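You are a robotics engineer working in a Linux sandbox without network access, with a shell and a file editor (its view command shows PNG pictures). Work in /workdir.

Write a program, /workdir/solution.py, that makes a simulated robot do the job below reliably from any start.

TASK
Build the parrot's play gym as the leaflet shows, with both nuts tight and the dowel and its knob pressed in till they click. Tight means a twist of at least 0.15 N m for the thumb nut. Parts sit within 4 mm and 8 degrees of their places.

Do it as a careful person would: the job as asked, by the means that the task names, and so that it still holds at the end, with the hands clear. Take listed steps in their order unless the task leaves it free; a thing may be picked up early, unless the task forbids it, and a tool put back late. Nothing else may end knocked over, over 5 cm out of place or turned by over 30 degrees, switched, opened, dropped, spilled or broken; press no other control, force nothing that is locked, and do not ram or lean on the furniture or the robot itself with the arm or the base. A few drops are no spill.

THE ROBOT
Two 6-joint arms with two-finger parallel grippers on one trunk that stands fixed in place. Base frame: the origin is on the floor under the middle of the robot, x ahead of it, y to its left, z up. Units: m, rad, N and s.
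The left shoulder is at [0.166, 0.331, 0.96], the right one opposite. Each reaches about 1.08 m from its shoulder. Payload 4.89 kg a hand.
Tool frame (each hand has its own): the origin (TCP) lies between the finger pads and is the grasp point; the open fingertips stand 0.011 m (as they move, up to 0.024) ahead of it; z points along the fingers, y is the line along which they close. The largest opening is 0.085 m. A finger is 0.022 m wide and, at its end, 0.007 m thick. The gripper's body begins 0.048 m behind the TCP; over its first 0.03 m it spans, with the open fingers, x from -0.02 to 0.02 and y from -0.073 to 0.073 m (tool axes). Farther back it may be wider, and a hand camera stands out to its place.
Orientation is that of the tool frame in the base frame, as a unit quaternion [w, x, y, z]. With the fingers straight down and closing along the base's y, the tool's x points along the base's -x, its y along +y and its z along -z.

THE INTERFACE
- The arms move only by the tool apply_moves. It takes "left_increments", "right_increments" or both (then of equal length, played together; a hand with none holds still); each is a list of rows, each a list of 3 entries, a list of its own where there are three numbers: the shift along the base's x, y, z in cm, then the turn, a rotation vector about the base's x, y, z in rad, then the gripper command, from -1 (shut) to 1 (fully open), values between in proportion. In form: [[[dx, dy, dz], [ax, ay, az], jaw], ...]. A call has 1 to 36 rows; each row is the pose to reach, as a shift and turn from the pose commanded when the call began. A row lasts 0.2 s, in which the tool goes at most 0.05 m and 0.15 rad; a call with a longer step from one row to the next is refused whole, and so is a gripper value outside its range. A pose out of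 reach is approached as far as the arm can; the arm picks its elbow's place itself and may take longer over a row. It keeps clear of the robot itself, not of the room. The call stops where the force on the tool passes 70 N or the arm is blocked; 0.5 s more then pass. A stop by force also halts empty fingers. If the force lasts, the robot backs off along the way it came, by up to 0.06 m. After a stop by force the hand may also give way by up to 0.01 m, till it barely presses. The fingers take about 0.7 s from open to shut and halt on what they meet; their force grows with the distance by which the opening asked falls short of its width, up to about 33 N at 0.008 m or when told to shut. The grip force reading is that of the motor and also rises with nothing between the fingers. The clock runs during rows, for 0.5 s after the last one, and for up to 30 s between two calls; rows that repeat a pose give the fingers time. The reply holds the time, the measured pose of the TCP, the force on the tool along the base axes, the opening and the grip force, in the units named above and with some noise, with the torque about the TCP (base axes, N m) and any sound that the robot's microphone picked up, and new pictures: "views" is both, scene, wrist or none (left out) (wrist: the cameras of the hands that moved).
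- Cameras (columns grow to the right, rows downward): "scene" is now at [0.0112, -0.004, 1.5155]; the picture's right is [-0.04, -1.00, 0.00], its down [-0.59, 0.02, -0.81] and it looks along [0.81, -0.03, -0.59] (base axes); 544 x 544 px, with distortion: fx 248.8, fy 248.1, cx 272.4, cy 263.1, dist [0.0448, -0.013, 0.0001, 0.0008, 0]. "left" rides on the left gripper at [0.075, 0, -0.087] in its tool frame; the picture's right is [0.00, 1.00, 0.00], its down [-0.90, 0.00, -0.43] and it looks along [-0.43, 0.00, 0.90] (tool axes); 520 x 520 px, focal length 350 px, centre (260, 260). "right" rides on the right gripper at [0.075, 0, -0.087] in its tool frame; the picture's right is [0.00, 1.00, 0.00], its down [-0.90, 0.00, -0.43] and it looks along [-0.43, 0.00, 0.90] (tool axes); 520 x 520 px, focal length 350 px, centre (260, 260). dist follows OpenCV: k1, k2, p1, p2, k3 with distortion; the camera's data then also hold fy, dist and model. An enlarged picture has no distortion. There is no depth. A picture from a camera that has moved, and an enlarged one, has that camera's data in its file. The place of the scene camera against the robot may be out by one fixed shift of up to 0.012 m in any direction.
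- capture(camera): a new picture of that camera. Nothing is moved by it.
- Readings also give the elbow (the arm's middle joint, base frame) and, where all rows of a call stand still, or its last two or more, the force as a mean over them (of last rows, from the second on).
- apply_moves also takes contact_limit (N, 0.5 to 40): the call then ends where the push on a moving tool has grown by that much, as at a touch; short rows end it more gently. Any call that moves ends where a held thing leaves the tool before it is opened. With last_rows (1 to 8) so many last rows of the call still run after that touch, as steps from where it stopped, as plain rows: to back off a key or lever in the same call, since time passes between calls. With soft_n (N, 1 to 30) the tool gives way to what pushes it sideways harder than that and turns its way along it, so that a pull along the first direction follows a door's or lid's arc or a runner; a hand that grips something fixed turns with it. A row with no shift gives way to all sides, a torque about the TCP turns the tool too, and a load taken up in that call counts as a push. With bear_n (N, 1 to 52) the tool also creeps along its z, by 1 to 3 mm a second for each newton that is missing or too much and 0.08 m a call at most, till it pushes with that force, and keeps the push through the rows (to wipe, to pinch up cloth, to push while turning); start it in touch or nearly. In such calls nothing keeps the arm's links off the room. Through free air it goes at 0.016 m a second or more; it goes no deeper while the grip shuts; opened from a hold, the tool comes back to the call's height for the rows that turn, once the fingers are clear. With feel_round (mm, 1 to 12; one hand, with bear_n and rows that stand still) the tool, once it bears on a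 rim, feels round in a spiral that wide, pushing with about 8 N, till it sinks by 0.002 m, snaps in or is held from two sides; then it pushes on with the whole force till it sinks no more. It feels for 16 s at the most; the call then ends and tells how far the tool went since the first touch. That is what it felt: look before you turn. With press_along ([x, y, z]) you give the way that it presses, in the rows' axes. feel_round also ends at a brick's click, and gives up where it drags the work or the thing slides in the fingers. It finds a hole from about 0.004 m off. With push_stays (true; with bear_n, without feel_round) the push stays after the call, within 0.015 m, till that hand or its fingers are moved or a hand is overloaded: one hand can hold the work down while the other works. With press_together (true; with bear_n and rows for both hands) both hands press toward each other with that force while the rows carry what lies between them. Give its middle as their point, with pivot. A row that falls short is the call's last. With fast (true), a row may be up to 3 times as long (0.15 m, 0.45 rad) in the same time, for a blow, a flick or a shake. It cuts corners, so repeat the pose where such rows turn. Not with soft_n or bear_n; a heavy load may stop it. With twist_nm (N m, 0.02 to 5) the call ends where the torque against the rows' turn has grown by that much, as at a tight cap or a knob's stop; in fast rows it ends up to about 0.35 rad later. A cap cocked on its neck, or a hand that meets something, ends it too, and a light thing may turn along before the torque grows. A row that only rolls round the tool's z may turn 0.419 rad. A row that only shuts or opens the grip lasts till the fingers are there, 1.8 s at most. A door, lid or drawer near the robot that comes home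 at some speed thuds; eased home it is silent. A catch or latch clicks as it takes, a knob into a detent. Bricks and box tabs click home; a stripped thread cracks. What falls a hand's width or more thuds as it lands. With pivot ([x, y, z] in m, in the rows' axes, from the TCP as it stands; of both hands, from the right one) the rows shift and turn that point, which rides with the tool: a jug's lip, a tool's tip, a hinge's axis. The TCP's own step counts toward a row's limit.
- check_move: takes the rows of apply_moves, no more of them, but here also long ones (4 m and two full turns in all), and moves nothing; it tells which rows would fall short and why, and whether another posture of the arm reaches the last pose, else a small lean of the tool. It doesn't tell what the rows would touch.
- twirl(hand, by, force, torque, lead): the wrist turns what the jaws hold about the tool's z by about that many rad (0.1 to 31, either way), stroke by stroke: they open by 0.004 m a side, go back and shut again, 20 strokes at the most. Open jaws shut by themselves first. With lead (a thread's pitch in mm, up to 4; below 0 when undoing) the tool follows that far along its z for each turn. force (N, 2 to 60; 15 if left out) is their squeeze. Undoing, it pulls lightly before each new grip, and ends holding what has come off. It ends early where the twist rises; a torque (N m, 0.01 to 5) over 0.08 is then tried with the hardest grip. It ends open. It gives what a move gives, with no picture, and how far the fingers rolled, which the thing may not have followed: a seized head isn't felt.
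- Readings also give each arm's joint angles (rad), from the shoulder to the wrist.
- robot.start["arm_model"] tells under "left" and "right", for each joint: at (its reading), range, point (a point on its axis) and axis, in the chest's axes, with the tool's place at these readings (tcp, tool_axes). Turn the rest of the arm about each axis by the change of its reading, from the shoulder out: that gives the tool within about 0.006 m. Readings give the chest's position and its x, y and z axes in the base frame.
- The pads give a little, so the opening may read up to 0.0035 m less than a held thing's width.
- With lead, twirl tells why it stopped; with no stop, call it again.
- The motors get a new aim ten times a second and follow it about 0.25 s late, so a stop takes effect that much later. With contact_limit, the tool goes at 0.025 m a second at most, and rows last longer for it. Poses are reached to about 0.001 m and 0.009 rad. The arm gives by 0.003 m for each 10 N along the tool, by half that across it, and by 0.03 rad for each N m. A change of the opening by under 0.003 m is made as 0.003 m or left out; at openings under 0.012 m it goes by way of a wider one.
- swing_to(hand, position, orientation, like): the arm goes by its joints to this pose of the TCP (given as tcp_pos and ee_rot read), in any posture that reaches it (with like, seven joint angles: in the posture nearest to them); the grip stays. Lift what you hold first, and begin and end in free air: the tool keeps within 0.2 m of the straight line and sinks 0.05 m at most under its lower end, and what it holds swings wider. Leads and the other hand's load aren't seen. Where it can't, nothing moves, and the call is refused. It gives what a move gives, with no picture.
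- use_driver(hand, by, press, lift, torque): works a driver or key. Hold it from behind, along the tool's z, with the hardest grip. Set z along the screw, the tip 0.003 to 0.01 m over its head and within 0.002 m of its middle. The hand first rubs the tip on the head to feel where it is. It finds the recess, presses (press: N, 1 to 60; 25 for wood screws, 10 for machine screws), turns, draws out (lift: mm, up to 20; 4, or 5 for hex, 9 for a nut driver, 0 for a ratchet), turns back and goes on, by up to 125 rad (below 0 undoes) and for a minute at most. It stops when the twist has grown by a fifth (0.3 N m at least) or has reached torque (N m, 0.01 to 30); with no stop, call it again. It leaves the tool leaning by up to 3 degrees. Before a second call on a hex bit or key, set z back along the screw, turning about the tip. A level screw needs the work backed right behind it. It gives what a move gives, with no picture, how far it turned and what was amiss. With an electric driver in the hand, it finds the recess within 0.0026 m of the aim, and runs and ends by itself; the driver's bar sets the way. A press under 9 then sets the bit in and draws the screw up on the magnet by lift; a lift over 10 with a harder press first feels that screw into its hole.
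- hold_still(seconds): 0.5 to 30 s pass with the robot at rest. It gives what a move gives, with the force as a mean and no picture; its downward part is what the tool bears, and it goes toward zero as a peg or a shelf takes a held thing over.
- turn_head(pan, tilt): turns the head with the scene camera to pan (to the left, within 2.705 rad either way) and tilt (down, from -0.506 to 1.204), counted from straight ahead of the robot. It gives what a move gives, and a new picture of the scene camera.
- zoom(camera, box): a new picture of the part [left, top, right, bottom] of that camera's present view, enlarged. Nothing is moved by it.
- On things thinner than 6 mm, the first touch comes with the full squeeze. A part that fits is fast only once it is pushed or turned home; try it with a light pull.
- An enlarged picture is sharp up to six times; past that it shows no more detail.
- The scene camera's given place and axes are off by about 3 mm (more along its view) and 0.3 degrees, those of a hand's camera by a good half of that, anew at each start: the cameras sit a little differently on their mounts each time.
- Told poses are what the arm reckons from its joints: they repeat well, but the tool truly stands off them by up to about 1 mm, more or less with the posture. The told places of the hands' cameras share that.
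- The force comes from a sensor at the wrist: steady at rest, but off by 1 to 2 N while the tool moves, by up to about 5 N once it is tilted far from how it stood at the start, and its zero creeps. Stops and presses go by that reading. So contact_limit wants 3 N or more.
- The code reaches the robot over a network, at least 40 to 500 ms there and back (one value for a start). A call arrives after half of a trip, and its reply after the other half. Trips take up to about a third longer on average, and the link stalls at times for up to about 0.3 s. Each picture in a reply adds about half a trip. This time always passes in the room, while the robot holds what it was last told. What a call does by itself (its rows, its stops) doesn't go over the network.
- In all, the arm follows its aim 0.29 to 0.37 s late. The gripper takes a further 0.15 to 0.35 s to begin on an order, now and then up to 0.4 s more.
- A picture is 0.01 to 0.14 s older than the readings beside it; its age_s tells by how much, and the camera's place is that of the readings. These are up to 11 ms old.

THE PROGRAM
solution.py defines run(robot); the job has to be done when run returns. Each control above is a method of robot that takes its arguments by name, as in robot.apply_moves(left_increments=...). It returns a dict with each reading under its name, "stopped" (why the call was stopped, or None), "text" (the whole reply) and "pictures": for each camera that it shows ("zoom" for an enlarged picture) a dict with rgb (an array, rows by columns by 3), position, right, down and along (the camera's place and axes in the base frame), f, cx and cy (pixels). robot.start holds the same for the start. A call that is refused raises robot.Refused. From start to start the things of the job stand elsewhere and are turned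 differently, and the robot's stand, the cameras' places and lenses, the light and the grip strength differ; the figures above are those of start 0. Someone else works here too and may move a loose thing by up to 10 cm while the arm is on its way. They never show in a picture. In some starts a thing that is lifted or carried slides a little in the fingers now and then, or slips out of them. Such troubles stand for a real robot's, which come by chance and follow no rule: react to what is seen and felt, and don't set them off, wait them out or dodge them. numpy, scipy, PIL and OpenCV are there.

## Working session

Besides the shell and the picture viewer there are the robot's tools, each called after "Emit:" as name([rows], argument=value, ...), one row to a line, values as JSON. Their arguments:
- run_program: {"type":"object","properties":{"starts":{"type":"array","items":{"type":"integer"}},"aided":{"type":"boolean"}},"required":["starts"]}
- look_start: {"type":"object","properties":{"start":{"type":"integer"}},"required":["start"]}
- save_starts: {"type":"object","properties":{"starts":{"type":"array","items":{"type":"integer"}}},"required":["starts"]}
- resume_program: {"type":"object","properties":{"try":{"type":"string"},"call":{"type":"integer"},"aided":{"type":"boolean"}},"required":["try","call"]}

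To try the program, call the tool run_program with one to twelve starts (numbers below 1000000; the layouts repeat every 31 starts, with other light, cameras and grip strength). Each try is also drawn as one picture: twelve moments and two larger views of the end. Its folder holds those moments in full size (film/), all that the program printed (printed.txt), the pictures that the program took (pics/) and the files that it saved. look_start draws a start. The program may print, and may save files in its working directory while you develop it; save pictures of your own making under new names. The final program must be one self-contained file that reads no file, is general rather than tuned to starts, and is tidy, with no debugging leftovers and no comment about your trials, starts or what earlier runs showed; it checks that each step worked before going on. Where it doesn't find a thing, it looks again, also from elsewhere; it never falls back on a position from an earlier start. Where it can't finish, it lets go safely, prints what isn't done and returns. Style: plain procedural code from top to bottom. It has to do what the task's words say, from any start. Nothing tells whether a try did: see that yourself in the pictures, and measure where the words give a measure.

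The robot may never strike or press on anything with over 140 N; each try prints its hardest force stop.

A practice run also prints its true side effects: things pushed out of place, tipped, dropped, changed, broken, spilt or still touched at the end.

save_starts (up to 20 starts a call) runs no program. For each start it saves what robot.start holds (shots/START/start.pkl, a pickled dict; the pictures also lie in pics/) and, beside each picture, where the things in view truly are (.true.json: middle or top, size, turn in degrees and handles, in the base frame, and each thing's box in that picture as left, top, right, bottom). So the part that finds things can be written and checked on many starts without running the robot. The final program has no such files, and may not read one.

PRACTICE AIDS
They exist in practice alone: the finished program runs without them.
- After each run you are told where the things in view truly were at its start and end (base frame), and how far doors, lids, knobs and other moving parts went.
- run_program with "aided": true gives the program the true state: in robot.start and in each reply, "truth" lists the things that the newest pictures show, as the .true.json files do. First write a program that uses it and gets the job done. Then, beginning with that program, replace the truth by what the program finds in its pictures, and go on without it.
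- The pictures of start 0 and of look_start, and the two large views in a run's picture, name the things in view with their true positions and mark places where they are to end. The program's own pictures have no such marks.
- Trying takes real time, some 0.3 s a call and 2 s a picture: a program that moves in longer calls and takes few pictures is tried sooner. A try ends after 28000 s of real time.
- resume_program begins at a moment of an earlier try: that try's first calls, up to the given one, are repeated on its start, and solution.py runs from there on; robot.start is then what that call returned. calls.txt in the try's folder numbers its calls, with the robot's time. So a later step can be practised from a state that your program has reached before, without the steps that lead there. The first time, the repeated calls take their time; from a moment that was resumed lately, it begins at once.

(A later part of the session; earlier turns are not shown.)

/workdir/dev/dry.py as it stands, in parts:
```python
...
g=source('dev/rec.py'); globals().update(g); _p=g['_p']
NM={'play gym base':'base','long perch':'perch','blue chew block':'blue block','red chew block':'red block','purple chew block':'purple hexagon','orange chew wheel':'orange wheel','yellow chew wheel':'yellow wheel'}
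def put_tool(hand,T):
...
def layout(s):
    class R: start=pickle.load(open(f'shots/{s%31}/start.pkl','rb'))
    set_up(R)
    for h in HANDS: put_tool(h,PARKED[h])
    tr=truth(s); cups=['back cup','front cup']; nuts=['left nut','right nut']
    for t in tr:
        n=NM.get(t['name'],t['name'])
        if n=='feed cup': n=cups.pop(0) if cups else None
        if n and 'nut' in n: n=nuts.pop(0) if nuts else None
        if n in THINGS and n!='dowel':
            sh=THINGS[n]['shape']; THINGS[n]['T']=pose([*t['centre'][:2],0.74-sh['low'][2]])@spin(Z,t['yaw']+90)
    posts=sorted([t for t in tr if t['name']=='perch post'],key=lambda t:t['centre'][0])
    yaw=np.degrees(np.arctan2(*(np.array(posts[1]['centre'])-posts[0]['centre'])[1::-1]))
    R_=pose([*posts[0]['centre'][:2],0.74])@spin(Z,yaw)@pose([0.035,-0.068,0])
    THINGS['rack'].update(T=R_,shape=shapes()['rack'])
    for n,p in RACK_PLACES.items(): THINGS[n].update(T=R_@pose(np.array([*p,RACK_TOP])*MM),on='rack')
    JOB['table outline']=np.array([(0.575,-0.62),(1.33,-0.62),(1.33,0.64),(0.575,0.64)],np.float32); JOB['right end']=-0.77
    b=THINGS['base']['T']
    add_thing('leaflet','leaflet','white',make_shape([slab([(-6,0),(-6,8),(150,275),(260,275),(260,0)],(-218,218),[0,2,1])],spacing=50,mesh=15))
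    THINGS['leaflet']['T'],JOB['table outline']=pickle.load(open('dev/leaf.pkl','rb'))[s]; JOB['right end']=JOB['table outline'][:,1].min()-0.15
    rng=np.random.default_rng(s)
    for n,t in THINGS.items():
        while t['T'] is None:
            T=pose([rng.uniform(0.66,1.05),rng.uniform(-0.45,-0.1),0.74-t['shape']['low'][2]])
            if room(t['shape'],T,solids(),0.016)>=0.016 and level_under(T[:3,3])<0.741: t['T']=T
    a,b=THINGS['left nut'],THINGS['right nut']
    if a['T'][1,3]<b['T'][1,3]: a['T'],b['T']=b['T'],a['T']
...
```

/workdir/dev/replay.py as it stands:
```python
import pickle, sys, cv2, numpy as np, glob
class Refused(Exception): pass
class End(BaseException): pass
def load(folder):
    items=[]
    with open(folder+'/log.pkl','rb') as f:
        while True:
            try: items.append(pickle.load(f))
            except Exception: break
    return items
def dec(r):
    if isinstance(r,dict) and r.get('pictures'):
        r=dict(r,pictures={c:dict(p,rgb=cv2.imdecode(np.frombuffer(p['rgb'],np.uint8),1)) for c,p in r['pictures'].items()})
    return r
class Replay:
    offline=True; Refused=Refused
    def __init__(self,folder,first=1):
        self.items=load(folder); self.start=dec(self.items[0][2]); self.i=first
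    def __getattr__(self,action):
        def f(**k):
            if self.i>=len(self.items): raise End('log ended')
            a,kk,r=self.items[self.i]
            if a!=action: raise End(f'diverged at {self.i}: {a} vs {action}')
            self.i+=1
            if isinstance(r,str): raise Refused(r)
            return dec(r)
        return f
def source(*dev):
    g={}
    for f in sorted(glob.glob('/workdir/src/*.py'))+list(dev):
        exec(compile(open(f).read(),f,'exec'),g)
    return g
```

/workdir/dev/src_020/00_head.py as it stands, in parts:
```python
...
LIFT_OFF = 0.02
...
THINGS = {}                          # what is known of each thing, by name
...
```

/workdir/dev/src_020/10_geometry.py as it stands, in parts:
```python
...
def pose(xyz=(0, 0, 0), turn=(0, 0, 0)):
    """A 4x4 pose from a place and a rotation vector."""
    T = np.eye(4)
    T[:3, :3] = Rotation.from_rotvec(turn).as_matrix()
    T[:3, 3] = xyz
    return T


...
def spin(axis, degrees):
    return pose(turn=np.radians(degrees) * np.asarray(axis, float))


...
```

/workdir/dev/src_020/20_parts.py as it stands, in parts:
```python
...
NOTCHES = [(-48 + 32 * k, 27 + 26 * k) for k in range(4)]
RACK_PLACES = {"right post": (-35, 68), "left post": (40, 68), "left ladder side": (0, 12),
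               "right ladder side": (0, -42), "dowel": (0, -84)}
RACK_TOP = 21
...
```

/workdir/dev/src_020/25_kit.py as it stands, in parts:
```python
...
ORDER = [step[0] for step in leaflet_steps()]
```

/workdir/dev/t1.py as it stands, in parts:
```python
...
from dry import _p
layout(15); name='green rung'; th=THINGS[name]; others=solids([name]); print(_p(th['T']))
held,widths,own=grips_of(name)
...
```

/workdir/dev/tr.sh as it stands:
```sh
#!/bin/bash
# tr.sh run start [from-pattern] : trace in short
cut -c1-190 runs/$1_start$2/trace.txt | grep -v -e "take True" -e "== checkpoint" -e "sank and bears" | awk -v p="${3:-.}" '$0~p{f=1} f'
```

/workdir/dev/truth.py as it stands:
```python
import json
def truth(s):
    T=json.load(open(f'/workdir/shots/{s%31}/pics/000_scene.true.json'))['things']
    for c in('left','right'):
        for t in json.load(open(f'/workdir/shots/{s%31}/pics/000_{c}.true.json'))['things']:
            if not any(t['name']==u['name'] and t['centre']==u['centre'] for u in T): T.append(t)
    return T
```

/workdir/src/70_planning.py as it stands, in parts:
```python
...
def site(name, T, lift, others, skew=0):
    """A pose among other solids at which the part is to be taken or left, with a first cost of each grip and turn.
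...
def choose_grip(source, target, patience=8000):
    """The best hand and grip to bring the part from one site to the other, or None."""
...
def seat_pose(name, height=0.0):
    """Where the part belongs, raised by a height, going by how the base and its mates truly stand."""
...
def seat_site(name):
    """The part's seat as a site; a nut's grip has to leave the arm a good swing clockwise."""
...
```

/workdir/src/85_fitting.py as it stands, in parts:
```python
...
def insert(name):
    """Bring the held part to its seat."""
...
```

```bash
cd /workdir; cat src/40_motion.py src/60_survey.py
```

```text
# ---------------------------------------------------------------- the arms

def call(action, **arguments):
    reply = getattr(JOB["robot"], action)(**arguments)
    if "left_tcp_pos" in reply:
        JOB["reading"] = reply
    JOB["clicked"] |= any(sound in str(reply.get("heard")) for sound in ("click", "snap"))
    return reply


def other(hand):
    return HANDS[hand == "left"]


def reading(hand, what):
    return np.array(JOB["reading"][f"{hand}_{what}"], float)


def tool(hand):
    w, x, y, z = reading(hand, "ee_rot")
    return pose(reading(hand, "tcp_pos"), Rotation.from_quat([x, y, z, w]).as_rotvec())


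def pointing(xyz, yaw=0.0, pitch=0.0):
    """A tool pose with the fingers down, tipped forward by pitch and swung left by yaw (degrees)."""
    return pose(xyz) @ spin(Z, yaw) @ spin(Y, 180 - pitch)


PARKED = {"left": pointing((0.42, 0.55, 1.12)), "right": pointing((0.42, -0.55, 1.12))}


def wrist_frame(hand, place, fingers):
    """For tool places and finger directions: the wrist's middle, the arm's plane and its fifth axis."""
    side = 1 if hand == "left" else -1
    wrist = place - 0.242 * fingers
    dx, dy = wrist[..., 0] - 0.06, wrist[..., 1] - 0.42 * side
    angle = np.arctan2(dy, dx) + side * np.arcsin(np.minimum(0.134 / np.hypot(dx, dy), 1))
    across = np.stack([-np.sin(angle), np.cos(angle), 0 * angle], -1)
    return wrist, across, unit(np.cross(fingers, across))


def posture(hand, T):
    """How the arm stands at tool poses T: its stretch, its last joint and where its links lie."""
    side = 1 if hand == "left" else -1
    fingers, back = T[..., :3, 2], -T[..., :3, 0]
    wrist, across, fifth = wrist_frame(hand, T[..., :3, 3], fingers)
    shoulder, knuckle = np.array([0.06, 0.42 * side, 0.96]), wrist - 0.1 * fifth
    span = knuckle + 0.134 * side * across - shoulder
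    stretch = np.linalg.norm(span, axis=-1)
    roll = np.arctan2((np.cross(fifth, back) * fingers).sum(-1), (fifth * back).sum(-1))
    on_span = (stretch ** 2 + 0.425 ** 2 - 0.392 ** 2) / (2 * stretch)
    elbow = (shoulder + unit(span) * on_span[..., None]
             + unit(np.cross(span, across)) * np.sqrt(np.maximum(0.425 ** 2 - on_span ** 2, 0))[..., None])
    forearm = unit(shoulder + span - elbow)
    fit = ((stretch > 0.24) & (np.abs((fingers * across).sum(-1)) < 0.88) & (np.abs(roll) < 2.97)
           & ((forearm * fifth).sum(-1) > -0.75) & ((forearm * fingers).sum(-1) > -0.6))
    return dict(stretch=np.where(fit, stretch, 9.0), roll=roll,
                chain=[wrist + 0.09 * fingers, wrist, knuckle, shoulder + span, elbow])


def in_reach(hand, T):
    return posture(hand, T)["stretch"] < MAX_STRETCH


def rolled(hand, place, fingers, roll):
    """The tool pose with this place, finger direction and angle of the last joint."""
    fifth = wrist_frame(hand, place, fingers)[2]
    x = -(fifth * np.cos(roll) + np.cross(fingers, fifth) * np.sin(roll))
    return frame(x, np.cross(fingers, x), fingers, place)


def gap_between(A, B):
    """The distance between two poses, in rows."""
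    return max(np.linalg.norm(A[:3, 3] - B[:3, 3]) / 0.04, np.linalg.norm(turn_between(A, B)) / 0.13)


def line(A, B, step=0.04):
    """Poses on the straight way from A to B, A left out."""
    shift, turn = B[:3, 3] - A[:3, 3], turn_between(A, B)
    count = int(max(np.linalg.norm(shift) / step, gap_between(A, B))) + 1
    return [shifted(turned(A, turn * k / count, A[:3, 3]), shift * k / count) for k in range(1, count + 1)]


def sweep(hand, A, B):
    """Poses from A to B, A left out, with the last joint turning evenly and so within its range."""
    rolls = [posture(hand, T)["roll"] for T in (A, B)]
    count = int(max(gap_between(A, B), abs(rolls[1] - rolls[0]) / 0.13)) + 1
    while True:
        poses = [rolled(hand, A[:3, 3] * (1 - t) + B[:3, 3] * t, unit(A[:3, 2] * (1 - t) + B[:3, 2] * t),
                        rolls[0] * (1 - t) + rolls[1] * t) for t in np.arange(1, count + 1) / count]
        worst = max(map(gap_between, [A] + poses, poses))
        if worst < 1.1 or count > 150:
            return poses
        count = int(count * worst) + 1


def held_by(hand):
    return next((name for name, thing in THINGS.items() if thing["hand"] == hand), None)


def check_hold(hand, stopped=None):
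    """Bring the held thing's pose up to date; if it has left the fingers, say so."""
    name = held_by(hand)
    if name is None:
        return
    thing = THINGS[name]
    thing["T"] = tool(hand) @ thing["in_hand"]
    if reading(hand, "opening") < 0.45 * thing["width"] or "left the tool" in (stopped or ""):
        thing.update(hand=None, last=thing["T"], T=None, on=None)
        JOB["jaw"][hand] = 0.0
        raise Mishap(f"the {name} has slipped out of the fingers")


def play(hand, poses, **options):
    """Run through tool poses; returns why the arm stopped early, or None."""
    jaw = float(np.clip(2 * JOB["jaw"][hand] / FULL_OPENING - 1, -1, 1))
    if gap_between(JOB["aim"][hand], poses[0]) > 1.1:
        poses = line(JOB["aim"][hand], poses[0]) + poses[1:]
    for first in range(0, len(poses), 35):
        aim, part = JOB["aim"][hand], poses[first:first + 35]
        rows = [[(100 * (T[:3, 3] - aim[:3, 3])).tolist(), turn_between(aim, T).tolist(), jaw] for T in part]
        reply = call("apply_moves", **{hand + "_increments": rows}, **options)
        JOB["aim"][hand] = tool(hand) if reply["stopped"] else part[-1]
        check_hold(hand, reply["stopped"])
        if reply["stopped"]:
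            return reply["stopped"]
    return None


def glide(hand, poses):
    """Run through poses in free air and come to rest at the last."""
    JOB["aim"][hand] = tool(hand)
    stopped = play(hand, poses + poses[-1:])
    if stopped:
        raise Mishap(f"the {hand} arm was stopped: {stopped}")
    JOB["free force"][hand] = reading(hand, "wrist_force")[2]


def go_straight(hand, T, step=0.02):
    glide(hand, line(tool(hand), T, step))


def set_jaw(hand, opening):
    JOB["jaw"][hand] = opening
    play(hand, [JOB["aim"][hand]])


# ---------------------------------------------------------------- clearance and routes

def solids(skip=()):
    """All that stands about, as (shape, pose, margin)."""
    return [(thing["shape"], thing["T"], 0.0) for name, thing in THINGS.items()
            if thing["T"] is not None and thing["hand"] is None and name not in skip]


def settle(name, T):
    """Give a thing its new pose; what stands on it goes along."""
    change = T @ inverse(THINGS[name]["T"])
    for thing in THINGS.values():
        if thing["on"] == name and thing["T"] is not None:
            thing["T"] = change @ thing["T"]
    THINGS[name]["T"] = T


def near_depth(shape, T, points, limit):
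    """How far the nearest of the points lies outside the shape, up to a limit."""
    points = (points - T[:3, 3]) @ T[:3, :3]
    points = points[((points > shape["low"] - limit) & (points < shape["high"] + limit)).all(1)]
    return min(limit, depth_outside(shape, points).min()) if len(points) else limit


def room(shape, T, others, limit):
    """The shape's clearance from the other solids, up to a limit."""
    skin, middle = apply(T, shape["skin"]), apply(T, shape["middle"])
    low, high = skin.min(0) - limit, skin.max(0) + limit
    for solid, U, _ in others:
        if np.linalg.norm(apply(U, solid["middle"]) - middle) < shape["size"] + solid["size"] + limit:
            cloud = apply(U, solid["cloud"])
            if (cloud.max(0) > low).all() and (cloud.min(0) < high).all():
                limit = near_depth(solid, U, skin, limit)
                if limit > 0:
                    limit = near_depth(shape, T, apply(U, solid["skin"]), limit)
                if limit <= 0:
                    break
    return limit


def link_balls(hand, T):
    chain = posture(hand, T)["chain"]
    return np.vstack([np.linspace(a, b, 8 if b is chain[-1] else 3) for a, b in zip(chain, chain[1:])])


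def hand_room(hand, T, opening, others, limit=0.02, load=None):
    """The clearance of the arm, the hand and its load (shape, pose in the hand) at the tool pose T."""
    balls = link_balls(hand, T)
    other_arm = np.vstack([link_balls(other(hand), PARKED[other(hand)]), PARKED[other(hand)][:3, 3]])
    limit = min(limit, balls[:, 2].min() - LINK_RADIUS - JOB["table"],
                balls[:, 1].min() - LINK_RADIUS - JOB["right end"],
                np.linalg.norm(balls[:, None] - other_arm, axis=2).min() - 3 * LINK_RADIUS)
    for shape, U, _ in others:
        if np.linalg.norm(balls - apply(U, shape["middle"]), axis=1).min() < shape["size"] + LINK_RADIUS + limit:
            limit = near_depth(shape, U, balls, limit + LINK_RADIUS) - LINK_RADIUS
    pads, body = hand_shapes(in_mm(opening))
    for shape, U in [(pads, T), (body, T)] + ([(load[0], T @ load[1])] if load else []):
        if limit > 0:
            limit = room(shape, U, others, limit)
    return min(limit, apply(T, body["cloud"])[:, 2].min() - JOB["table"] + 2 * MM)


def drawn_in(hand, T):
    """The pose T, drawn towards the shoulder as far as its reach asks."""
    towards = unit([0.06 - T[0, 3], (0.42 if hand == "left" else -0.42) - T[1, 3], 0])
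    for distance in np.arange(0, 0.3, 0.01):
        if posture(hand, shifted(T, towards * distance))["stretch"] < MAX_STRETCH - 0.01:
            return shifted(T, towards * distance)
    return T


def route(hand, goal, berths=(0.016,)):
    """Poses that lead to the goal clear of all that is known, in short steps if the berth is narrow; or None."""
    start, others, name = tool(hand), solids(), held_by(hand)
    load = (THINGS[name]["shape"], THINGS[name]["in_hand"]) if name else None
    opening = float(reading(hand, "opening"))

    def spare(T, limit):
        floor = [apply(T @ U, shape["cloud"])[:, 2].min() - JOB["table"]
                 for shape, U in [(hand_shapes(0)[0], np.eye(4))] + ([load] if load else [])]
        return min(hand_room(hand, T, opening, others, limit, load), *floor)

    ends = [(T[:3, 3], spare(T, 0.02) - 1.5 * MM) for T in (start, goal)]
    most = max(MAX_STRETCH + 0.005, posture(hand, start)["stretch"] + 0.002)

    def clear(poses, berth):
        if posture(hand, np.array(poses))["stretch"].max() > most:
            return False
        dense = [T for A, B in zip([start] + poses, poses) for T in line(A, B, max(berth, 0.008))]
        for k in np.argsort(np.arange(len(dense)) * 0.618 % 1):
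            need = min(berth, *[own + 0.1 * np.linalg.norm(dense[k][:3, 3] - end) for end, own in ends])
            if spare(dense[k], berth + MM) < need:
                return False
        return True

    def raised(T, z):
        return drawn_in(hand, shifted(T, Z * max(0.0, z - T[2, 3])))

    lowest = min(start[2, 3], goal[2, 3])
    plans = [[]] + [[raised(start, z), raised(goal, z)] for z in np.arange(lowest + 0.02, 1.22, 0.03)]
    luck = np.random.default_rng(0)
    for _ in range(80):
        a, b = [raised(shifted(T, luck.uniform([-0.12, -0.08, 0], [0.02, 0.08, 0])), T[2, 3] + luck.uniform(0, 0.25))
                for T in (start, goal)]
        middle = pointing((a[:3, 3] + b[:3, 3]) / 2 + luck.uniform([-0.2, -0.1, 0], [0, 0.1, 0.1]), 0, 20)
        plans.append([a, drawn_in(hand, middle), b] if luck.random() < 0.4 else [a, b])
    joins = [line] * bool(load) + [functools.partial(sweep, hand)]      # on a line, the load stays level
    for berth, plan, join in itertools.product(berths, plans, joins):
        stops = [start] + plan + [goal]
        poses = [T for A, B in zip(stops, stops[1:]) if gap_between(A, B) > 1e-3 or B is goal for T in join(A, B)]
        if clear(poses, berth):
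            return poses if berth > 0.01 else [T for A, B in zip([start] + poses, poses) for T in line(A, B, 0.015)]
    return None


def travel(hand, goal):
    if goal is not PARKED[hand]:
        park(other(hand))
    poses = route(hand, goal, (0.016, 0.008, 0.003))
    if poses is None:
        raise Mishap(f"the {hand} arm finds no clear way")
    glide(hand, poses)


def park(hand):
    if gap_between(tool(hand), PARKED[hand]) > 0.5:
        travel(hand, PARKED[hand])


# ---------------------------------------------------------------- the first look round

def add_thing(name, kind_name, colour, shape=None, **more):
    THINGS[name] = dict(kind=kind_name, colour=colour, shape=shape or shapes()[kind_name], T=None, last=None,
                        hand=None, on="rack" if name in RACK_PLACES else None, done=False, fast=False, doubt=False,
                        sought=False, **more)


def set_up(robot):
    JOB.clear()
    THINGS.clear()
    start = robot.start
    JOB.update({"robot": robot, "reading": start, "lens": start["pictures"], "table": TABLE_GUESS, "table tint": {},
                "correction": {camera: np.eye(4) for camera in CAMERAS}, "right end": -2.0, "clicked": False,
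                "free force": {}})
    JOB["aim"] = {hand: tool(hand) for hand in HANDS}
    JOB["jaw"] = {hand: FULL_OPENING for hand in HANDS}
    JOB["mount"] = {hand: inverse(tool(hand)) @ told_pose(start["pictures"][hand]) for hand in HANDS}
    add_thing("base", "base", "wood")
    for name, kind_name, colour, seat, mates, entry in leaflet_steps():
        add_thing(name, kind_name, colour, seat=pose((seat + BASE_TOP * Z) * MM), mates=mates, entry=entry * MM,
                  stop=STOPS.get(kind_name, 0) * MM)
    add_thing("rack", "rack", "wood", loaded("rack", {name: in_rack(name) for name in RACK_PLACES}))


def largest_patch(mask):
    """The corners of the convex hull of the mask's largest patch, or None."""
    mask = cv2.morphologyEx(mask.astype(np.uint8), cv2.MORPH_OPEN, np.ones((3, 3)))
    patches = cv2.findContours(mask, cv2.RETR_EXTERNAL, cv2.CHAIN_APPROX_SIMPLE)[0]
    return cv2.convexHull(max(patches, key=cv2.contourArea)) if patches else None


def find_table():
    """Find the table top's outline and the leaflet; returns a view of all of it."""
    view = look("scene", box((0.5, 1.4), (-0.8, 0.8), [JOB["table"]]))
    top = painted(view, "table", 0.12) & (tints(view)[1] > -0.7)
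    hull = largest_patch(cv2.morphologyEx(top.astype(np.uint8), cv2.MORPH_CLOSE, np.ones((5, 5))))
    if hull is None:
        raise Mishap("no table is in sight")
    JOB["table outline"] = on_level(view, hull[:, 0], JOB["table"])[:, :2].astype(np.float32)
    JOB["right end"] = JOB["table outline"][:, 1].min() - 0.15
    find_leaflet(view)
    return view


def find_leaflet(view):
    """Enter the leaflet, and the room behind it where its stand is, as a thing to keep clear of."""
    corners = project(view, np.c_[JOB["table outline"], np.full(len(JOB["table outline"]), JOB["table"])])[0]
    over_table = cv2.fillConvexPoly(np.zeros(view["rgb"].shape[:2], np.uint8), corners.astype(np.int32), 1)
    paper = painted(view, "white") & (cv2.erode(over_table, np.ones((11, 11))) > 0)
    hull = largest_patch(cv2.morphologyEx(paper.astype(np.uint8), cv2.MORPH_CLOSE, np.ones((7, 7))))
    if hull is None or cv2.contourArea(hull) < 300:
        return
    spots = on_level(view, hull[:, 0], JOB["table"])
    feet = np.array([spots[(spots @ [2, s, 0]).argmin()] for s in (1, -1)])
    across = unit(feet[1] - feet[0])
    back = np.cross(across, Z)
    T = frame(back, across, Z, feet.mean(0))
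    half = np.linalg.norm(feet[1] - feet[0]) / MM / 2 + 8
    add_thing("leaflet", "leaflet", "white", make_shape(
        [slab([(-6, 0), (-6, 8), (150, 275), (260, 275), (260, 0)], (-half, half), [0, 2, 1])], spacing=50, mesh=15))
    THINGS["leaflet"]["T"] = T


def table_tiles():
    """Enlarged scene pictures that cover the table between them."""
    low, high = JOB["table outline"].min(0), JOB["table outline"].max(0)
    for y in np.linspace(low[1] + 0.24, high[1] - 0.24, 3):
        yield look("scene", box((low[0], high[0] - 0.15), (y - 0.24, y + 0.24), [JOB["table"]]))


def find_board(name, overview):
    """Find the base or the rack, first roughly and then in an enlarged picture."""
    board = THINGS[name]
    for view in itertools.chain([overview], table_tiles()):
        T = likeliest(find_in(view, name))[0]
        if T is not None:
            close = look("scene", apply(T, box((-0.14, 0.14), (-0.18, 0.18), (0, 0.15 if name == "rack" else 0))))
            T, score = likeliest(find_in(close, name))
            if score > 0.3:
                board["T"] = T
                return close
    raise Mishap(f"the {name} is not to be seen")


def in_rack(name):
    return pose(np.array([*RACK_PLACES[name], RACK_TOP]) * MM)


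def rack_pose(name):
    return THINGS["rack"]["T"] @ in_rack(name)


def loaded(name, places):
    """A board and the parts that stand on it, at these poses in its frame, as one shape."""
    return make_shape([corners / MM for corners in shapes()[name]["corners"]]
                      + [apply(T, corners) / MM for part, T in places.items() for corners in THINGS[part]["shape"]["corners"]],
                      spacing=4, mesh=10)


def calibrate(views):
    """Fit the base's pose and the cameras' true seats to pictures of the base from several sides."""
    base, others = THINGS["base"], solids(["base"])
    base_moves = MOVES[[0, 1, 2, 5]]
    seat_trust = {camera: [10 * MM if camera == "scene" else 2 * MM] * 3 + [0.005] * 3 for camera in CAMERAS}
    trust = np.r_[[0.1] * 4, np.ravel([seat_trust[camera] for camera in CAMERAS]), [0.3 * MM] * 3 * len(views)]
    amounts, start = np.zeros(len(trust)), base["T"]
    for reach in (4, 2.5, 1.5, 1, 0.7, 0.5):
        terms = []
        for k, view in enumerate(views):
            seat, own = 4 + 6 * CAMERAS.index(view["camera"]), 22 + 3 * k
            axes = np.kron(np.eye(2), view["T"][:3, :3].T)
            if reach == 4:
                edges = outline(base["shape"], view["base"], view, others)
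            else:
                edges = outline(base["shape"], base["T"], view, others)
            offsets, sure, slack = edge_terms(view, edges, reach)
            rates = np.zeros((len(offsets), len(trust)))
            rates[:, :4] = edge_rates(view, edges, base_moves, start[:3, 3])
            rates[:, seat:seat + 6] = -edge_rates(view, edges, axes, view["T"][:3, 3])
            rates[:, own:own + 3] = -edge_rates(view, edges, MOVES[:3], start[:3, 3])
            if reach == 4:
                offsets = offsets + rates[:, :4] @ [*(view["base"] - start)[:3, 3], turn_between(start, view["base"])[2]]
            terms.append((rates, offsets, sure * (0.02 if view["camera"] == "scene" else 0.2), slack * (10 if reach == 4 else 1)))
        amounts += robust_step(*map(np.concatenate, zip(*terms)), trust, amounts)[0]
        base["T"] = moved(start, base_moves, amounts[:4], start[:3, 3])
        for k, camera in enumerate(CAMERAS):
            JOB["correction"][camera] = pose(amounts[4 + 6 * k:7 + 6 * k], amounts[7 + 6 * k:10 + 6 * k])
        for k, view in enumerate(views):
            view["T"] = shifted(view["told"] @ JOB["correction"][view["camera"]], amounts[22 + 3 * k:25 + 3 * k])
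    JOB["table"] = base["T"][2, 3]


def view_base(hand):
    """Pictures of the base's near part, with the hand turned several ways."""
    side, base, views = 1 if hand == "left" else -1, THINGS["base"], []
    for yaw, pitch, distance in ((-60, 0, 0.26), (30, 10, 0.2), (130, -25, 0.26), (-20, 15, 0.16)):
        target = apply(base["T"], np.array([-40, 60 * side, BASE_TOP]) * MM)
        bearing = np.degrees(np.arctan2(target[1] - 0.42 * side, target[0] - 0.06))
        for farther in (0, 0.04, 0.08, 0.12, 0.18):
            T = drawn_in(hand, viewpoint(hand, target, distance + farther, bearing + yaw * side, pitch))
            if in_reach(hand, T) and hand_room(hand, T, FULL_OPENING, solids(), 0.04) >= 0.04 and route(hand, T):
                travel(hand, T)
                view = look(hand)
                T = search(base["shape"], [base["T"]], view, FLAT_MOVES, [0.034, 0.034, 0.004], 2 * MM, solids(["base"]))
                if T:
                    view["base"], share, _ = refine(base["shape"], T[0], [view], MOVES[[0, 1, 2, 5]], solids(["base"]),
                                                    reaches=(4, 2.5, 1.5, 1))
                    views += [view] * bool(share > 0.4)
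                break
    return views


def learn_cameras(overview):
    """Learn from the base how the cameras truly sit; False if it wasn't made out or was moved meanwhile."""
    base = THINGS["base"]
    base["T"] = THINGS["rack"]["T"] = None
    first = find_board("base", overview)
    first["base"] = base["T"]
    find_board("rack", overview)
    views = [view_base(hand) for hand in HANDS[::-1]]
    park("left")
    T, score = likeness("base", base["T"], look("scene", apply(base["T"], base["shape"]["cloud"])))
    if min(map(len, views)) < 2 or score < 0.3 or farthest(base["shape"], T, base["T"]) > MM:
        return False
    calibrate([first] + views[0] + views[1])
    return True


def survey():
    """Find the table, the boards and the parts, and learn how the cameras truly sit."""
    for hand in HANDS:
        above = shifted(tool(hand), Z * max(0.0, PARKED[hand][2, 3] - tool(hand)[2, 3]))
        glide(hand, line(tool(hand), above) + sweep(hand, above, PARKED[hand]))
    JOB["lens"] = dict(JOB["lens"], scene=call("turn_head", pan=0.0, tilt=0.72)["pictures"]["scene"])
    if not any(learn_cameras(find_table()) for _ in range(3)):
        raise Mishap("the hands' cameras do not make out the base")
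    rack = THINGS["rack"]
    rack["T"] = None
    find_board("rack", find_table())
    rack["shape"] = shapes()["rack"]
    for name in RACK_PLACES:
        THINGS[name]["T"] = rack_pose(name)
    JOB["tiles"] = list(table_tiles())
    for name in ORDER:
        if THINGS[name]["T"] is None:
            T, score = likeliest([fit for view in JOB["tiles"] for fit in find_in(view, name)])
            THINGS[name]["T"] = T if score > SURE else None
    for name in ORDER:
        if THINGS[name]["T"] is None:
            locate(name, JOB["tiles"])
    nuts = [THINGS["left nut"], THINGS["right nut"]]
    if all(nut["T"] is not None for nut in nuts) and nuts[0]["T"][1, 3] < nuts[1]["T"][1, 3]:
        nuts[0]["T"], nuts[1]["T"] = nuts[1]["T"], nuts[0]["T"]
```

```bash
cd /workdir; cat > dev/seatmap.py <<'E'
"""Cost of each seat by where the base stands."""
import sys; sys.path.insert(0,'dev')
from dry import *
names=['right post','left post','perch','left nut','right nut','left ladder side','right ladder side','red rung','green rung','blue rung','dowel','blue block','red block','green knob','back cup','front cup']
print(' '*20,' '.join(n.replace(' ','')[:6].rjust(6) for n in names))
for x,y,yaw in eval(sys.argv[1]):
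    layout(9)
    for n,t in THINGS.items():
        if n!='base': t['T']=None
    THINGS['base']['T']=pose((x,y,0.74))@spin(Z,yaw)
    row=[]
    for n in ORDER:
        th=THINGS[n]
        if n in names:
            seat=seat_site(n); best=None
            if th['kind']=='rung':
                srcs=[site(n,pose((0.7,0,0.7495))@spin(Z,a),LIFT_OFF,[]) for a in (0,90)]
            else: srcs=[seat]
            ps=[choose_grip(s,seat,2000) for s in srcs]; ps=[p for p in ps if p]
            p=min(ps,key=lambda p:p['cost']) if ps else None
            row.append('     -' if p is None else '%s%2.0f/%2.0f'%(p['hand'][0],np.degrees(np.arccos(min(1,-p['leave'][2,2]))),min(99,p['cost'])))
        th.update(T=seat_pose(n),on='base',done=True)
    print('%.2f %5.2f %4.0f     '%(x,y,yaw),' '.join(row),flush=True)
E
export OMP_NUM_THREADS=1
(python dev/seatmap.py "[(x,y,0) for x in (0.74,0.86,0.90,0.93,0.96,1.0) for y in (-0.15,0,0.15)]" > /tmp/a.txt 2>&1 &) ; python dev/seatmap.py "[(x,y,a) for x in (0.86,0.92) for y in (-0.1,0.1) for a in (-25,-12,12,25)]" > /tmp/b.txt 2>&1; sleep 20; cat /tmp/a.txt /tmp/b.txt
python - <<'E'
import sys; sys.path.insert(0,'dev')
from truth import truth
for s in range(20):
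    b=[t for t in truth(s) if t['name']=='play gym base'][0]; print(s,[round(v,3) for v in b['centre'][:2]],b['yaw']+90,end=' | ')
E
```

```text
                     rightp leftpo  perch leftnu rightn leftla rightl redrun greenr blueru  dowel bluebl redblo greenk backcu frontc
0.74 -0.15    0      r 0/ 1 r 0/ 1 r 0/ 1 r 0/ 2 r 0/ 2 r10/ 1 r10/ 1      -      -      -      - r20/ 3 r 0/ 2 r 0/ 1 r10/ 2 r 0/ 2
0.74  0.00    0      r 0/ 1 l 0/ 1 l10/ 1 l 0/ 2 r 0/ 2 l10/ 1 l10/ 1      -      -      -      - r20/ 3 r 0/ 2 l 0/ 1 l10/ 2 r 0/ 2
0.74  0.15    0      l 0/ 1 l 0/ 1 l 0/ 1 l 0/ 2 l 0/ 2 l10/ 1 l10/ 1      -      -      -      - r20/ 3 l 0/ 2 l 0/ 1 l10/ 2 r10/ 2
0.86 -0.15    0      r10/ 1 r30/ 2 r16/ 2 r30/ 5 r10/ 3 r10/ 1 r10/ 1 r 0/ 1 r 0/ 1 r13/ 2 r30/ 2 r20/ 3 r 0/ 2 r 0/ 1 r10/ 2 r 0/ 2
0.86  0.00    0      r20/ 1 l20/ 1 l29/ 2 l20/ 4 r20/ 4 l10/ 1 l10/ 1 l 0/ 1 l 0/ 1 l13/ 2      - r20/ 3 r 0/ 2 r 0/ 1 r10/ 2 r 0/ 2
0.86  0.15    0      l30/ 2 l10/ 1 l16/ 2 l10/ 3 l30/ 5 l10/ 1 l10/ 1 l 0/ 1 l 0/ 1 l13/ 2 r30/ 2 r30/ 3 l 0/ 2 l 0/ 1 l10/ 2 r 0/ 2
0.90 -0.15    0      r20/ 1 r40/ 2 r24/ 2 r30/ 7 r20/ 4 r10/ 1 r10/ 1 r 0/ 1 r 7/ 1 r13/ 3 r30/ 2 r20/ 3 r 0/ 2 r 0/ 1 r10/ 2 r 0/ 2
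0.90  0.00    0      r20/ 2 l20/ 2 l37/ 3 l30/ 5 r30/ 5 l10/ 1 l10/ 1 l 0/ 1 l 7/ 1 l13/ 3 r30/ 2 r20/ 3 r10/ 3 r10/ 1 r10/ 2 r 0/ 2
0.90  0.15    0      l40/ 2 l20/ 1 l24/ 2 l20/ 4 r50/ 7 l10/ 1 l10/ 1 l 0/ 1 l 0/ 1 l13/ 2 r30/ 2 r40/ 4 l 0/ 2 l 0/ 1 r20/ 2 r10/ 2
0.93 -0.15    0      r20/ 1 r40/ 3 r32/ 2 r50/ 8 r30/ 5 r10/ 1 r10/ 1 r 0/ 1 r13/ 2      - r30/ 2 r20/ 3 r 0/ 2 r 0/ 1 r10/ 2 r 0/ 2
0.93  0.00    0      r30/ 2 l30/ 2 l37/ 4 l30/ 6 r30/ 6 l10/ 1 l10/ 1 l 0/ 1 l13/ 2      - r30/ 2 r30/ 4 r20/ 3 r20/ 2 r20/ 2 r 0/ 2
0.93  0.15    0      l40/ 3 l20/ 1 l32/ 2 l30/ 5 l50/ 8 l10/ 1 l10/ 1 l 0/ 1 l 7/ 1 l13/ 2 r30/ 2 r50/ 6 l10/ 2 l10/ 1 l20/ 2 l10/ 2
0.96 -0.15    0      r30/ 2 r50/ 4 r37/ 3 r50/10 r30/ 6 r20/ 1 r10/ 1 r 7/ 1 r13/ 3      - r30/ 2 r30/ 4 r10/ 2 r10/ 1 r10/ 2 r 0/ 2
0.96  0.00    0      r40/ 2 l40/ 2 l37/ 5 l50/ 8 r50/ 8 l10/ 1 l20/ 1 l 7/ 1 l13/ 3      - r30/ 2 r40/ 5 r20/ 3 r20/ 2 r20/ 2 r10/ 2
0.96  0.15    0      l50/ 4 l30/ 2 l37/ 3 l30/ 6 l60/10 l10/ 1 l10/ 1 l 0/ 1 l 7/ 2 l13/ 3 l30/ 2 l40/ 6 l20/ 3 l20/ 2 r40/ 3 r20/ 2
1.00 -0.15    0      r40/ 2      - r73/ 7      - r50/ 8 r30/ 2 r20/ 1 r13/ 2      -      - r30/ 2 r50/ 6 r20/ 3 r20/ 2 r20/ 2 r10/ 2
1.00  0.00    0      r50/ 3 l50/ 3 l74/ 8 l50/ 9 r60/10 l20/ 1 l30/ 2 l13/ 2      -      - r30/ 2 r30/ 6 r30/ 4 r30/ 2 r30/ 2 r20/ 2
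1.00  0.15    0           - l40/ 2 l73/ 7 l50/ 8      - l10/ 1 l10/ 1 l 0/ 1 l13/ 3      - l30/ 2 l40/ 6 l20/ 3 l20/ 2 r50/ 4 r30/ 2
                     rightp leftpo  perch leftnu rightn leftla rightl redrun greenr blueru  dowel bluebl redblo greenk backcu frontc
0.86 -0.10  -25      r 0/ 1 l40/ 2 r20/ 1 l50/ 8 r 0/ 2 l10/ 1 l10/ 1 r 0/ 1 r12/ 2 r13/ 3 l30/ 2 r20/ 3 r 0/ 2 r 0/ 1 r10/ 2 r10/ 2
0.86 -0.10  -12      r 0/ 1 l30/ 2 r16/ 1 l30/ 6 r 0/ 3 l10/ 1 r10/ 1 r 0/ 1 r 7/ 1 r13/ 3 r30/ 2 r20/ 3 r 0/ 2 r 0/ 1 r10/ 2 r 0/ 2
0.86 -0.10   12      r20/ 1 l20/ 1 r22/ 2 l20/ 4 r20/ 4 r10/ 1 r10/ 1 l 0/ 1 r 0/ 1 r13/ 2 r30/ 2 r20/ 3 r 0/ 2 r 0/ 1 r10/ 2 r 0/ 2
0.86 -0.10   25      r20/ 1 l10/ 1 r22/ 2 l10/ 3 r30/ 5 r10/ 1 r10/ 1 l 0/ 1 r 0/ 1 r13/ 2 r30/ 2 r20/ 3 r 0/ 2 r 0/ 1 r10/ 2 r 0/ 2
0.86  0.10  -25      r10/ 1 l20/ 1 l22/ 2 l30/ 5 r20/ 4 l10/ 1 l10/ 1 l 0/ 1 l 0/ 1 l13/ 2 r30/ 2 r20/ 3 l 0/ 2 l 0/ 1 l10/ 2 r 0/ 2
0.86  0.10  -12      r20/ 1 l20/ 1 l22/ 2 l20/ 4 r30/ 4 l10/ 1 l10/ 1 l 0/ 1 l 0/ 1 l13/ 2 l30/ 2 r20/ 3 l 0/ 2 l 0/ 1 l10/ 2 r10/ 2
0.86  0.10   12      r30/ 2 l 0/ 1 l16/ 1 l 0/ 3 r50/ 6 l10/ 1 l10/ 1 l 0/ 1 l 0/ 1 l13/ 2 r30/ 2 r30/ 4 l 0/ 2 l 0/ 1 l20/ 2 r 0/ 2
0.86  0.10   25      r40/ 2 l 0/ 1 l20/ 1 l 0/ 2 l40/ 8 l10/ 1 r10/ 1 l 0/ 1 l 0/ 1 l13/ 2 r30/ 2 l20/ 6 l 0/ 2 l 0/ 1 l20/ 2 r10/ 2
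0.92 -0.10  -25      r10/ 1 l50/ 4 r32/ 2 r60/10 r10/ 3 l20/ 1 l20/ 1 l 7/ 2 r21/ 3      - l30/ 2 r20/ 3 r 0/ 2 r 0/ 1 r10/ 2 r10/ 2
0.92 -0.10  -12      r20/ 1 l40/ 3 r29/ 2 l50/ 8 r20/ 4 l20/ 1 r10/ 1 r 7/ 1 r21/ 3      - r30/ 2 r20/ 3 r 0/ 2 r 0/ 1 r10/ 2 r 0/ 2
0.92 -0.10   12      r30/ 2 l30/ 2 r32/ 3 l30/ 6 r30/ 6 r10/ 1 r10/ 1 r 0/ 1 r13/ 2      - r30/ 2 r20/ 4 r10/ 2 r10/ 1 r10/ 2 r 0/ 2
0.92 -0.10   25      r40/ 2 r30/ 2 r32/ 2 l30/ 5 r50/ 8 r10/ 1 r10/ 1 r 0/ 1 r 7/ 2 r13/ 3 r30/ 2 r40/ 6 r10/ 3 r10/ 1 r20/ 2 r 0/ 2
0.92  0.10  -25      l30/ 2 l40/ 2 l32/ 2 l40/ 7 r30/ 5 l10/ 1 l10/ 1 l 0/ 1 l 7/ 2 l13/ 3 r30/ 2 r30/ 3 l10/ 2 l10/ 1 l10/ 2 r 0/ 2
0.92  0.10  -12      r30/ 2 l30/ 2 l32/ 3 l30/ 6 r30/ 6 l10/ 1 l10/ 1 l 0/ 1 l 7/ 1 l13/ 3 l30/ 2 r30/ 3 l10/ 2 l10/ 1 r20/ 2 r10/ 2
0.92  0.10   12      r40/ 3 l20/ 1 l29/ 2 l20/ 4 r50/ 9 l10/ 1 l10/ 1 l 0/ 1 l 0/ 1 l13/ 2 r30/ 2 l20/ 6 l10/ 3 l10/ 1 r30/ 2 r10/ 2
0.92  0.10   25      r50/ 4 l10/ 1 l32/ 2 l10/ 3 l60/10 l10/ 1 l10/ 1 l 0/ 1 l 0/ 1 l13/ 2 r30/ 2 l20/ 6 l20/ 3 l20/ 2 r40/ 3 r20/ 2
0 [0.889, 0.073] 0.0 | 1 [0.847, 0.06] 1.0 | 2 [0.878, -0.036] -7.0 | 3 [0.884, 0.118] -4.0 | 4 [0.861, 0.086] 9.0 | 5 [0.823, -0.026] 0.0 | 6 [0.849, 0.026] -1.0 | 7 [0.883, 0.07] -3.0 | 8 [0.874, 0.046] 2.0 | 9 [0.904, 0.083] 1.0 | 10 [0.836, 0.065] -2.0 | 11 [0.856, 0.081] 0.0 | 12 [0.851, 0.121] 3.0 | 13 [0.855, 0.081] 2.0 | 14 [0.885, 0.067] 1.0 | 15 [0.855, 0.05] 0.0 | 16 [0.853, 0.015] -10.0 | 17 [0.869, -0.076] 0.0 | 18 [0.861, -0.052] 7.0 | 19 [0.879, 0.053] 4.0 | 
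```

```bash
cd /workdir; dev/tr.sh 020 9 | grep -n -i -e "orange" -e "cameras" -e "plan right post" | head -12; echo; dev/tr.sh 017 7 | grep -n -i -e "blue rung" -e "cameras" -e "plan right post"| head; echo; dev/tr.sh 018 3 | head -5; python - <<'E'
import pickle,numpy as np
for r,nm in (('020_start9','orange chew wheel'),('022_start9','play gym base')):
    log=pickle.load(open(f'runs/{r}/log.pkl','rb'))
    print(type(log),len(log))
    last=None
    for k,e in enumerate(log):
        rep=e[-1] if isinstance(e,(tuple,list)) else e
        if not isinstance(rep,dict): continue
        t=rep.get('truth')
        if t:
            t=t['things'] if isinstance(t,dict) else t
            c=[u['centre'] for u in t if u['name']==nm]
            if c and (last is None or np.linalg.norm(np.array(c[0])-last)>0.01):
                print(r,k,c[0],rep.get('time_s')); last=np.array(c[0])
E
```

```text
1:[25 65s] cameras True ERR(-0.3 0.7 0.3 t0)
7:[38 112s] plan right post left c2.8 t40 a-2 undr s0.549 -> t40 a1 undr s0.791  grip [-16.   0.  69.] (1s)
130:[554 1262s] plan orange wheel right c3.5 t30 a-4 undr s0.549 -> t30 a16 undr s0.711  grip [-4. -1. 29.] (4s)
131:[556 1270s]  sight orange wheel False d(0.0 0.0 0.0 | 0.0 0.0 0.0) ERR(-50.3 57.0 -0.2 t0)
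132:[556 1270s] MISHAP in take the orange wheel is not where it was
134:[562 1281s]  locate orange wheel True (854 -293 748 y-1 l2) None ERR(-0.7 0.5 0.3 t0)
136:[562 1281s] plan orange wheel right c3.6 t31 a-2 undr s0.580 -> t30 a16 undr s0.711  grip [-4. -1. 29.] (3s)
137:[564 1289s]  sight orange wheel True d(-0.4 -0.1 0.0 | 0.0 0.0 0.0) ERR(-1.1 0.4 0.3 t0)
148:[597 1352s]  inspect orange wheel True 0.94 (rival 0.45) d(0.2 -0.0 0.3 | 0.1 0.5 0.0) ERR(-0.7 0.2 0.3 t2)

1:[28 61s] plan right post left c2.4 t40 a-9 undr s0.546 -> t40 a-3 undr s0.771  grip [-16.  -0.  69.] (1s)
78:[355 849s] plan blue rung left c2.4 t13 a125 undr s0.569 -> t13 a-3 undr s0.742  grip [-5.  0. 20.] (0s)
79:[357 856s]  sight blue rung False d(0.0 0.0 0.0 | 0.0 0.0 0.0) ERR(30.7 63.4 1.1 t0)
81:[357 856s] plan blue rung left c2.4 t13 a125 undr s0.539 -> t13 a-3 undr s0.742  grip [-5.  0. 20.] (0s)
82:[359 858s]  sight blue rung True d(-0.4 0.0 0.0 | 0.0 0.0 -0.1) ERR(0.6 -1.4 1.1 t0)

[28 64s] plan right post left c2.3 t40 a-0 undr s0.577 -> t40 a-4 undr s0.771  grip [ -5.   0. 144.] (0s)
[30 94s]  sight right post False d(0.0 0.0 0.0 | 0.0 0.0 0.0) ERR(17.4 -3.0 1.7 t0)
[33 98s]  locate board rack (917.4 407.0 741.7 y0.0 l0.0)
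[34 98s]  sight right post True d(1.7 1.3 0.0 | 0.0 0.0 -0.6) ERR(19.1 -1.7 1.7 t0)
[34 98s]  take False F[ 0.3  0.1 -0.1] T[-0.02  0.04 -0.02] o31.7
<class 'tuple'> 3
020_start9 2 [0.805, -0.237, 0.748] 0.0
<class 'tuple'> 3
022_start9 2 [0.904, 0.083, 0.752] 0.0
```

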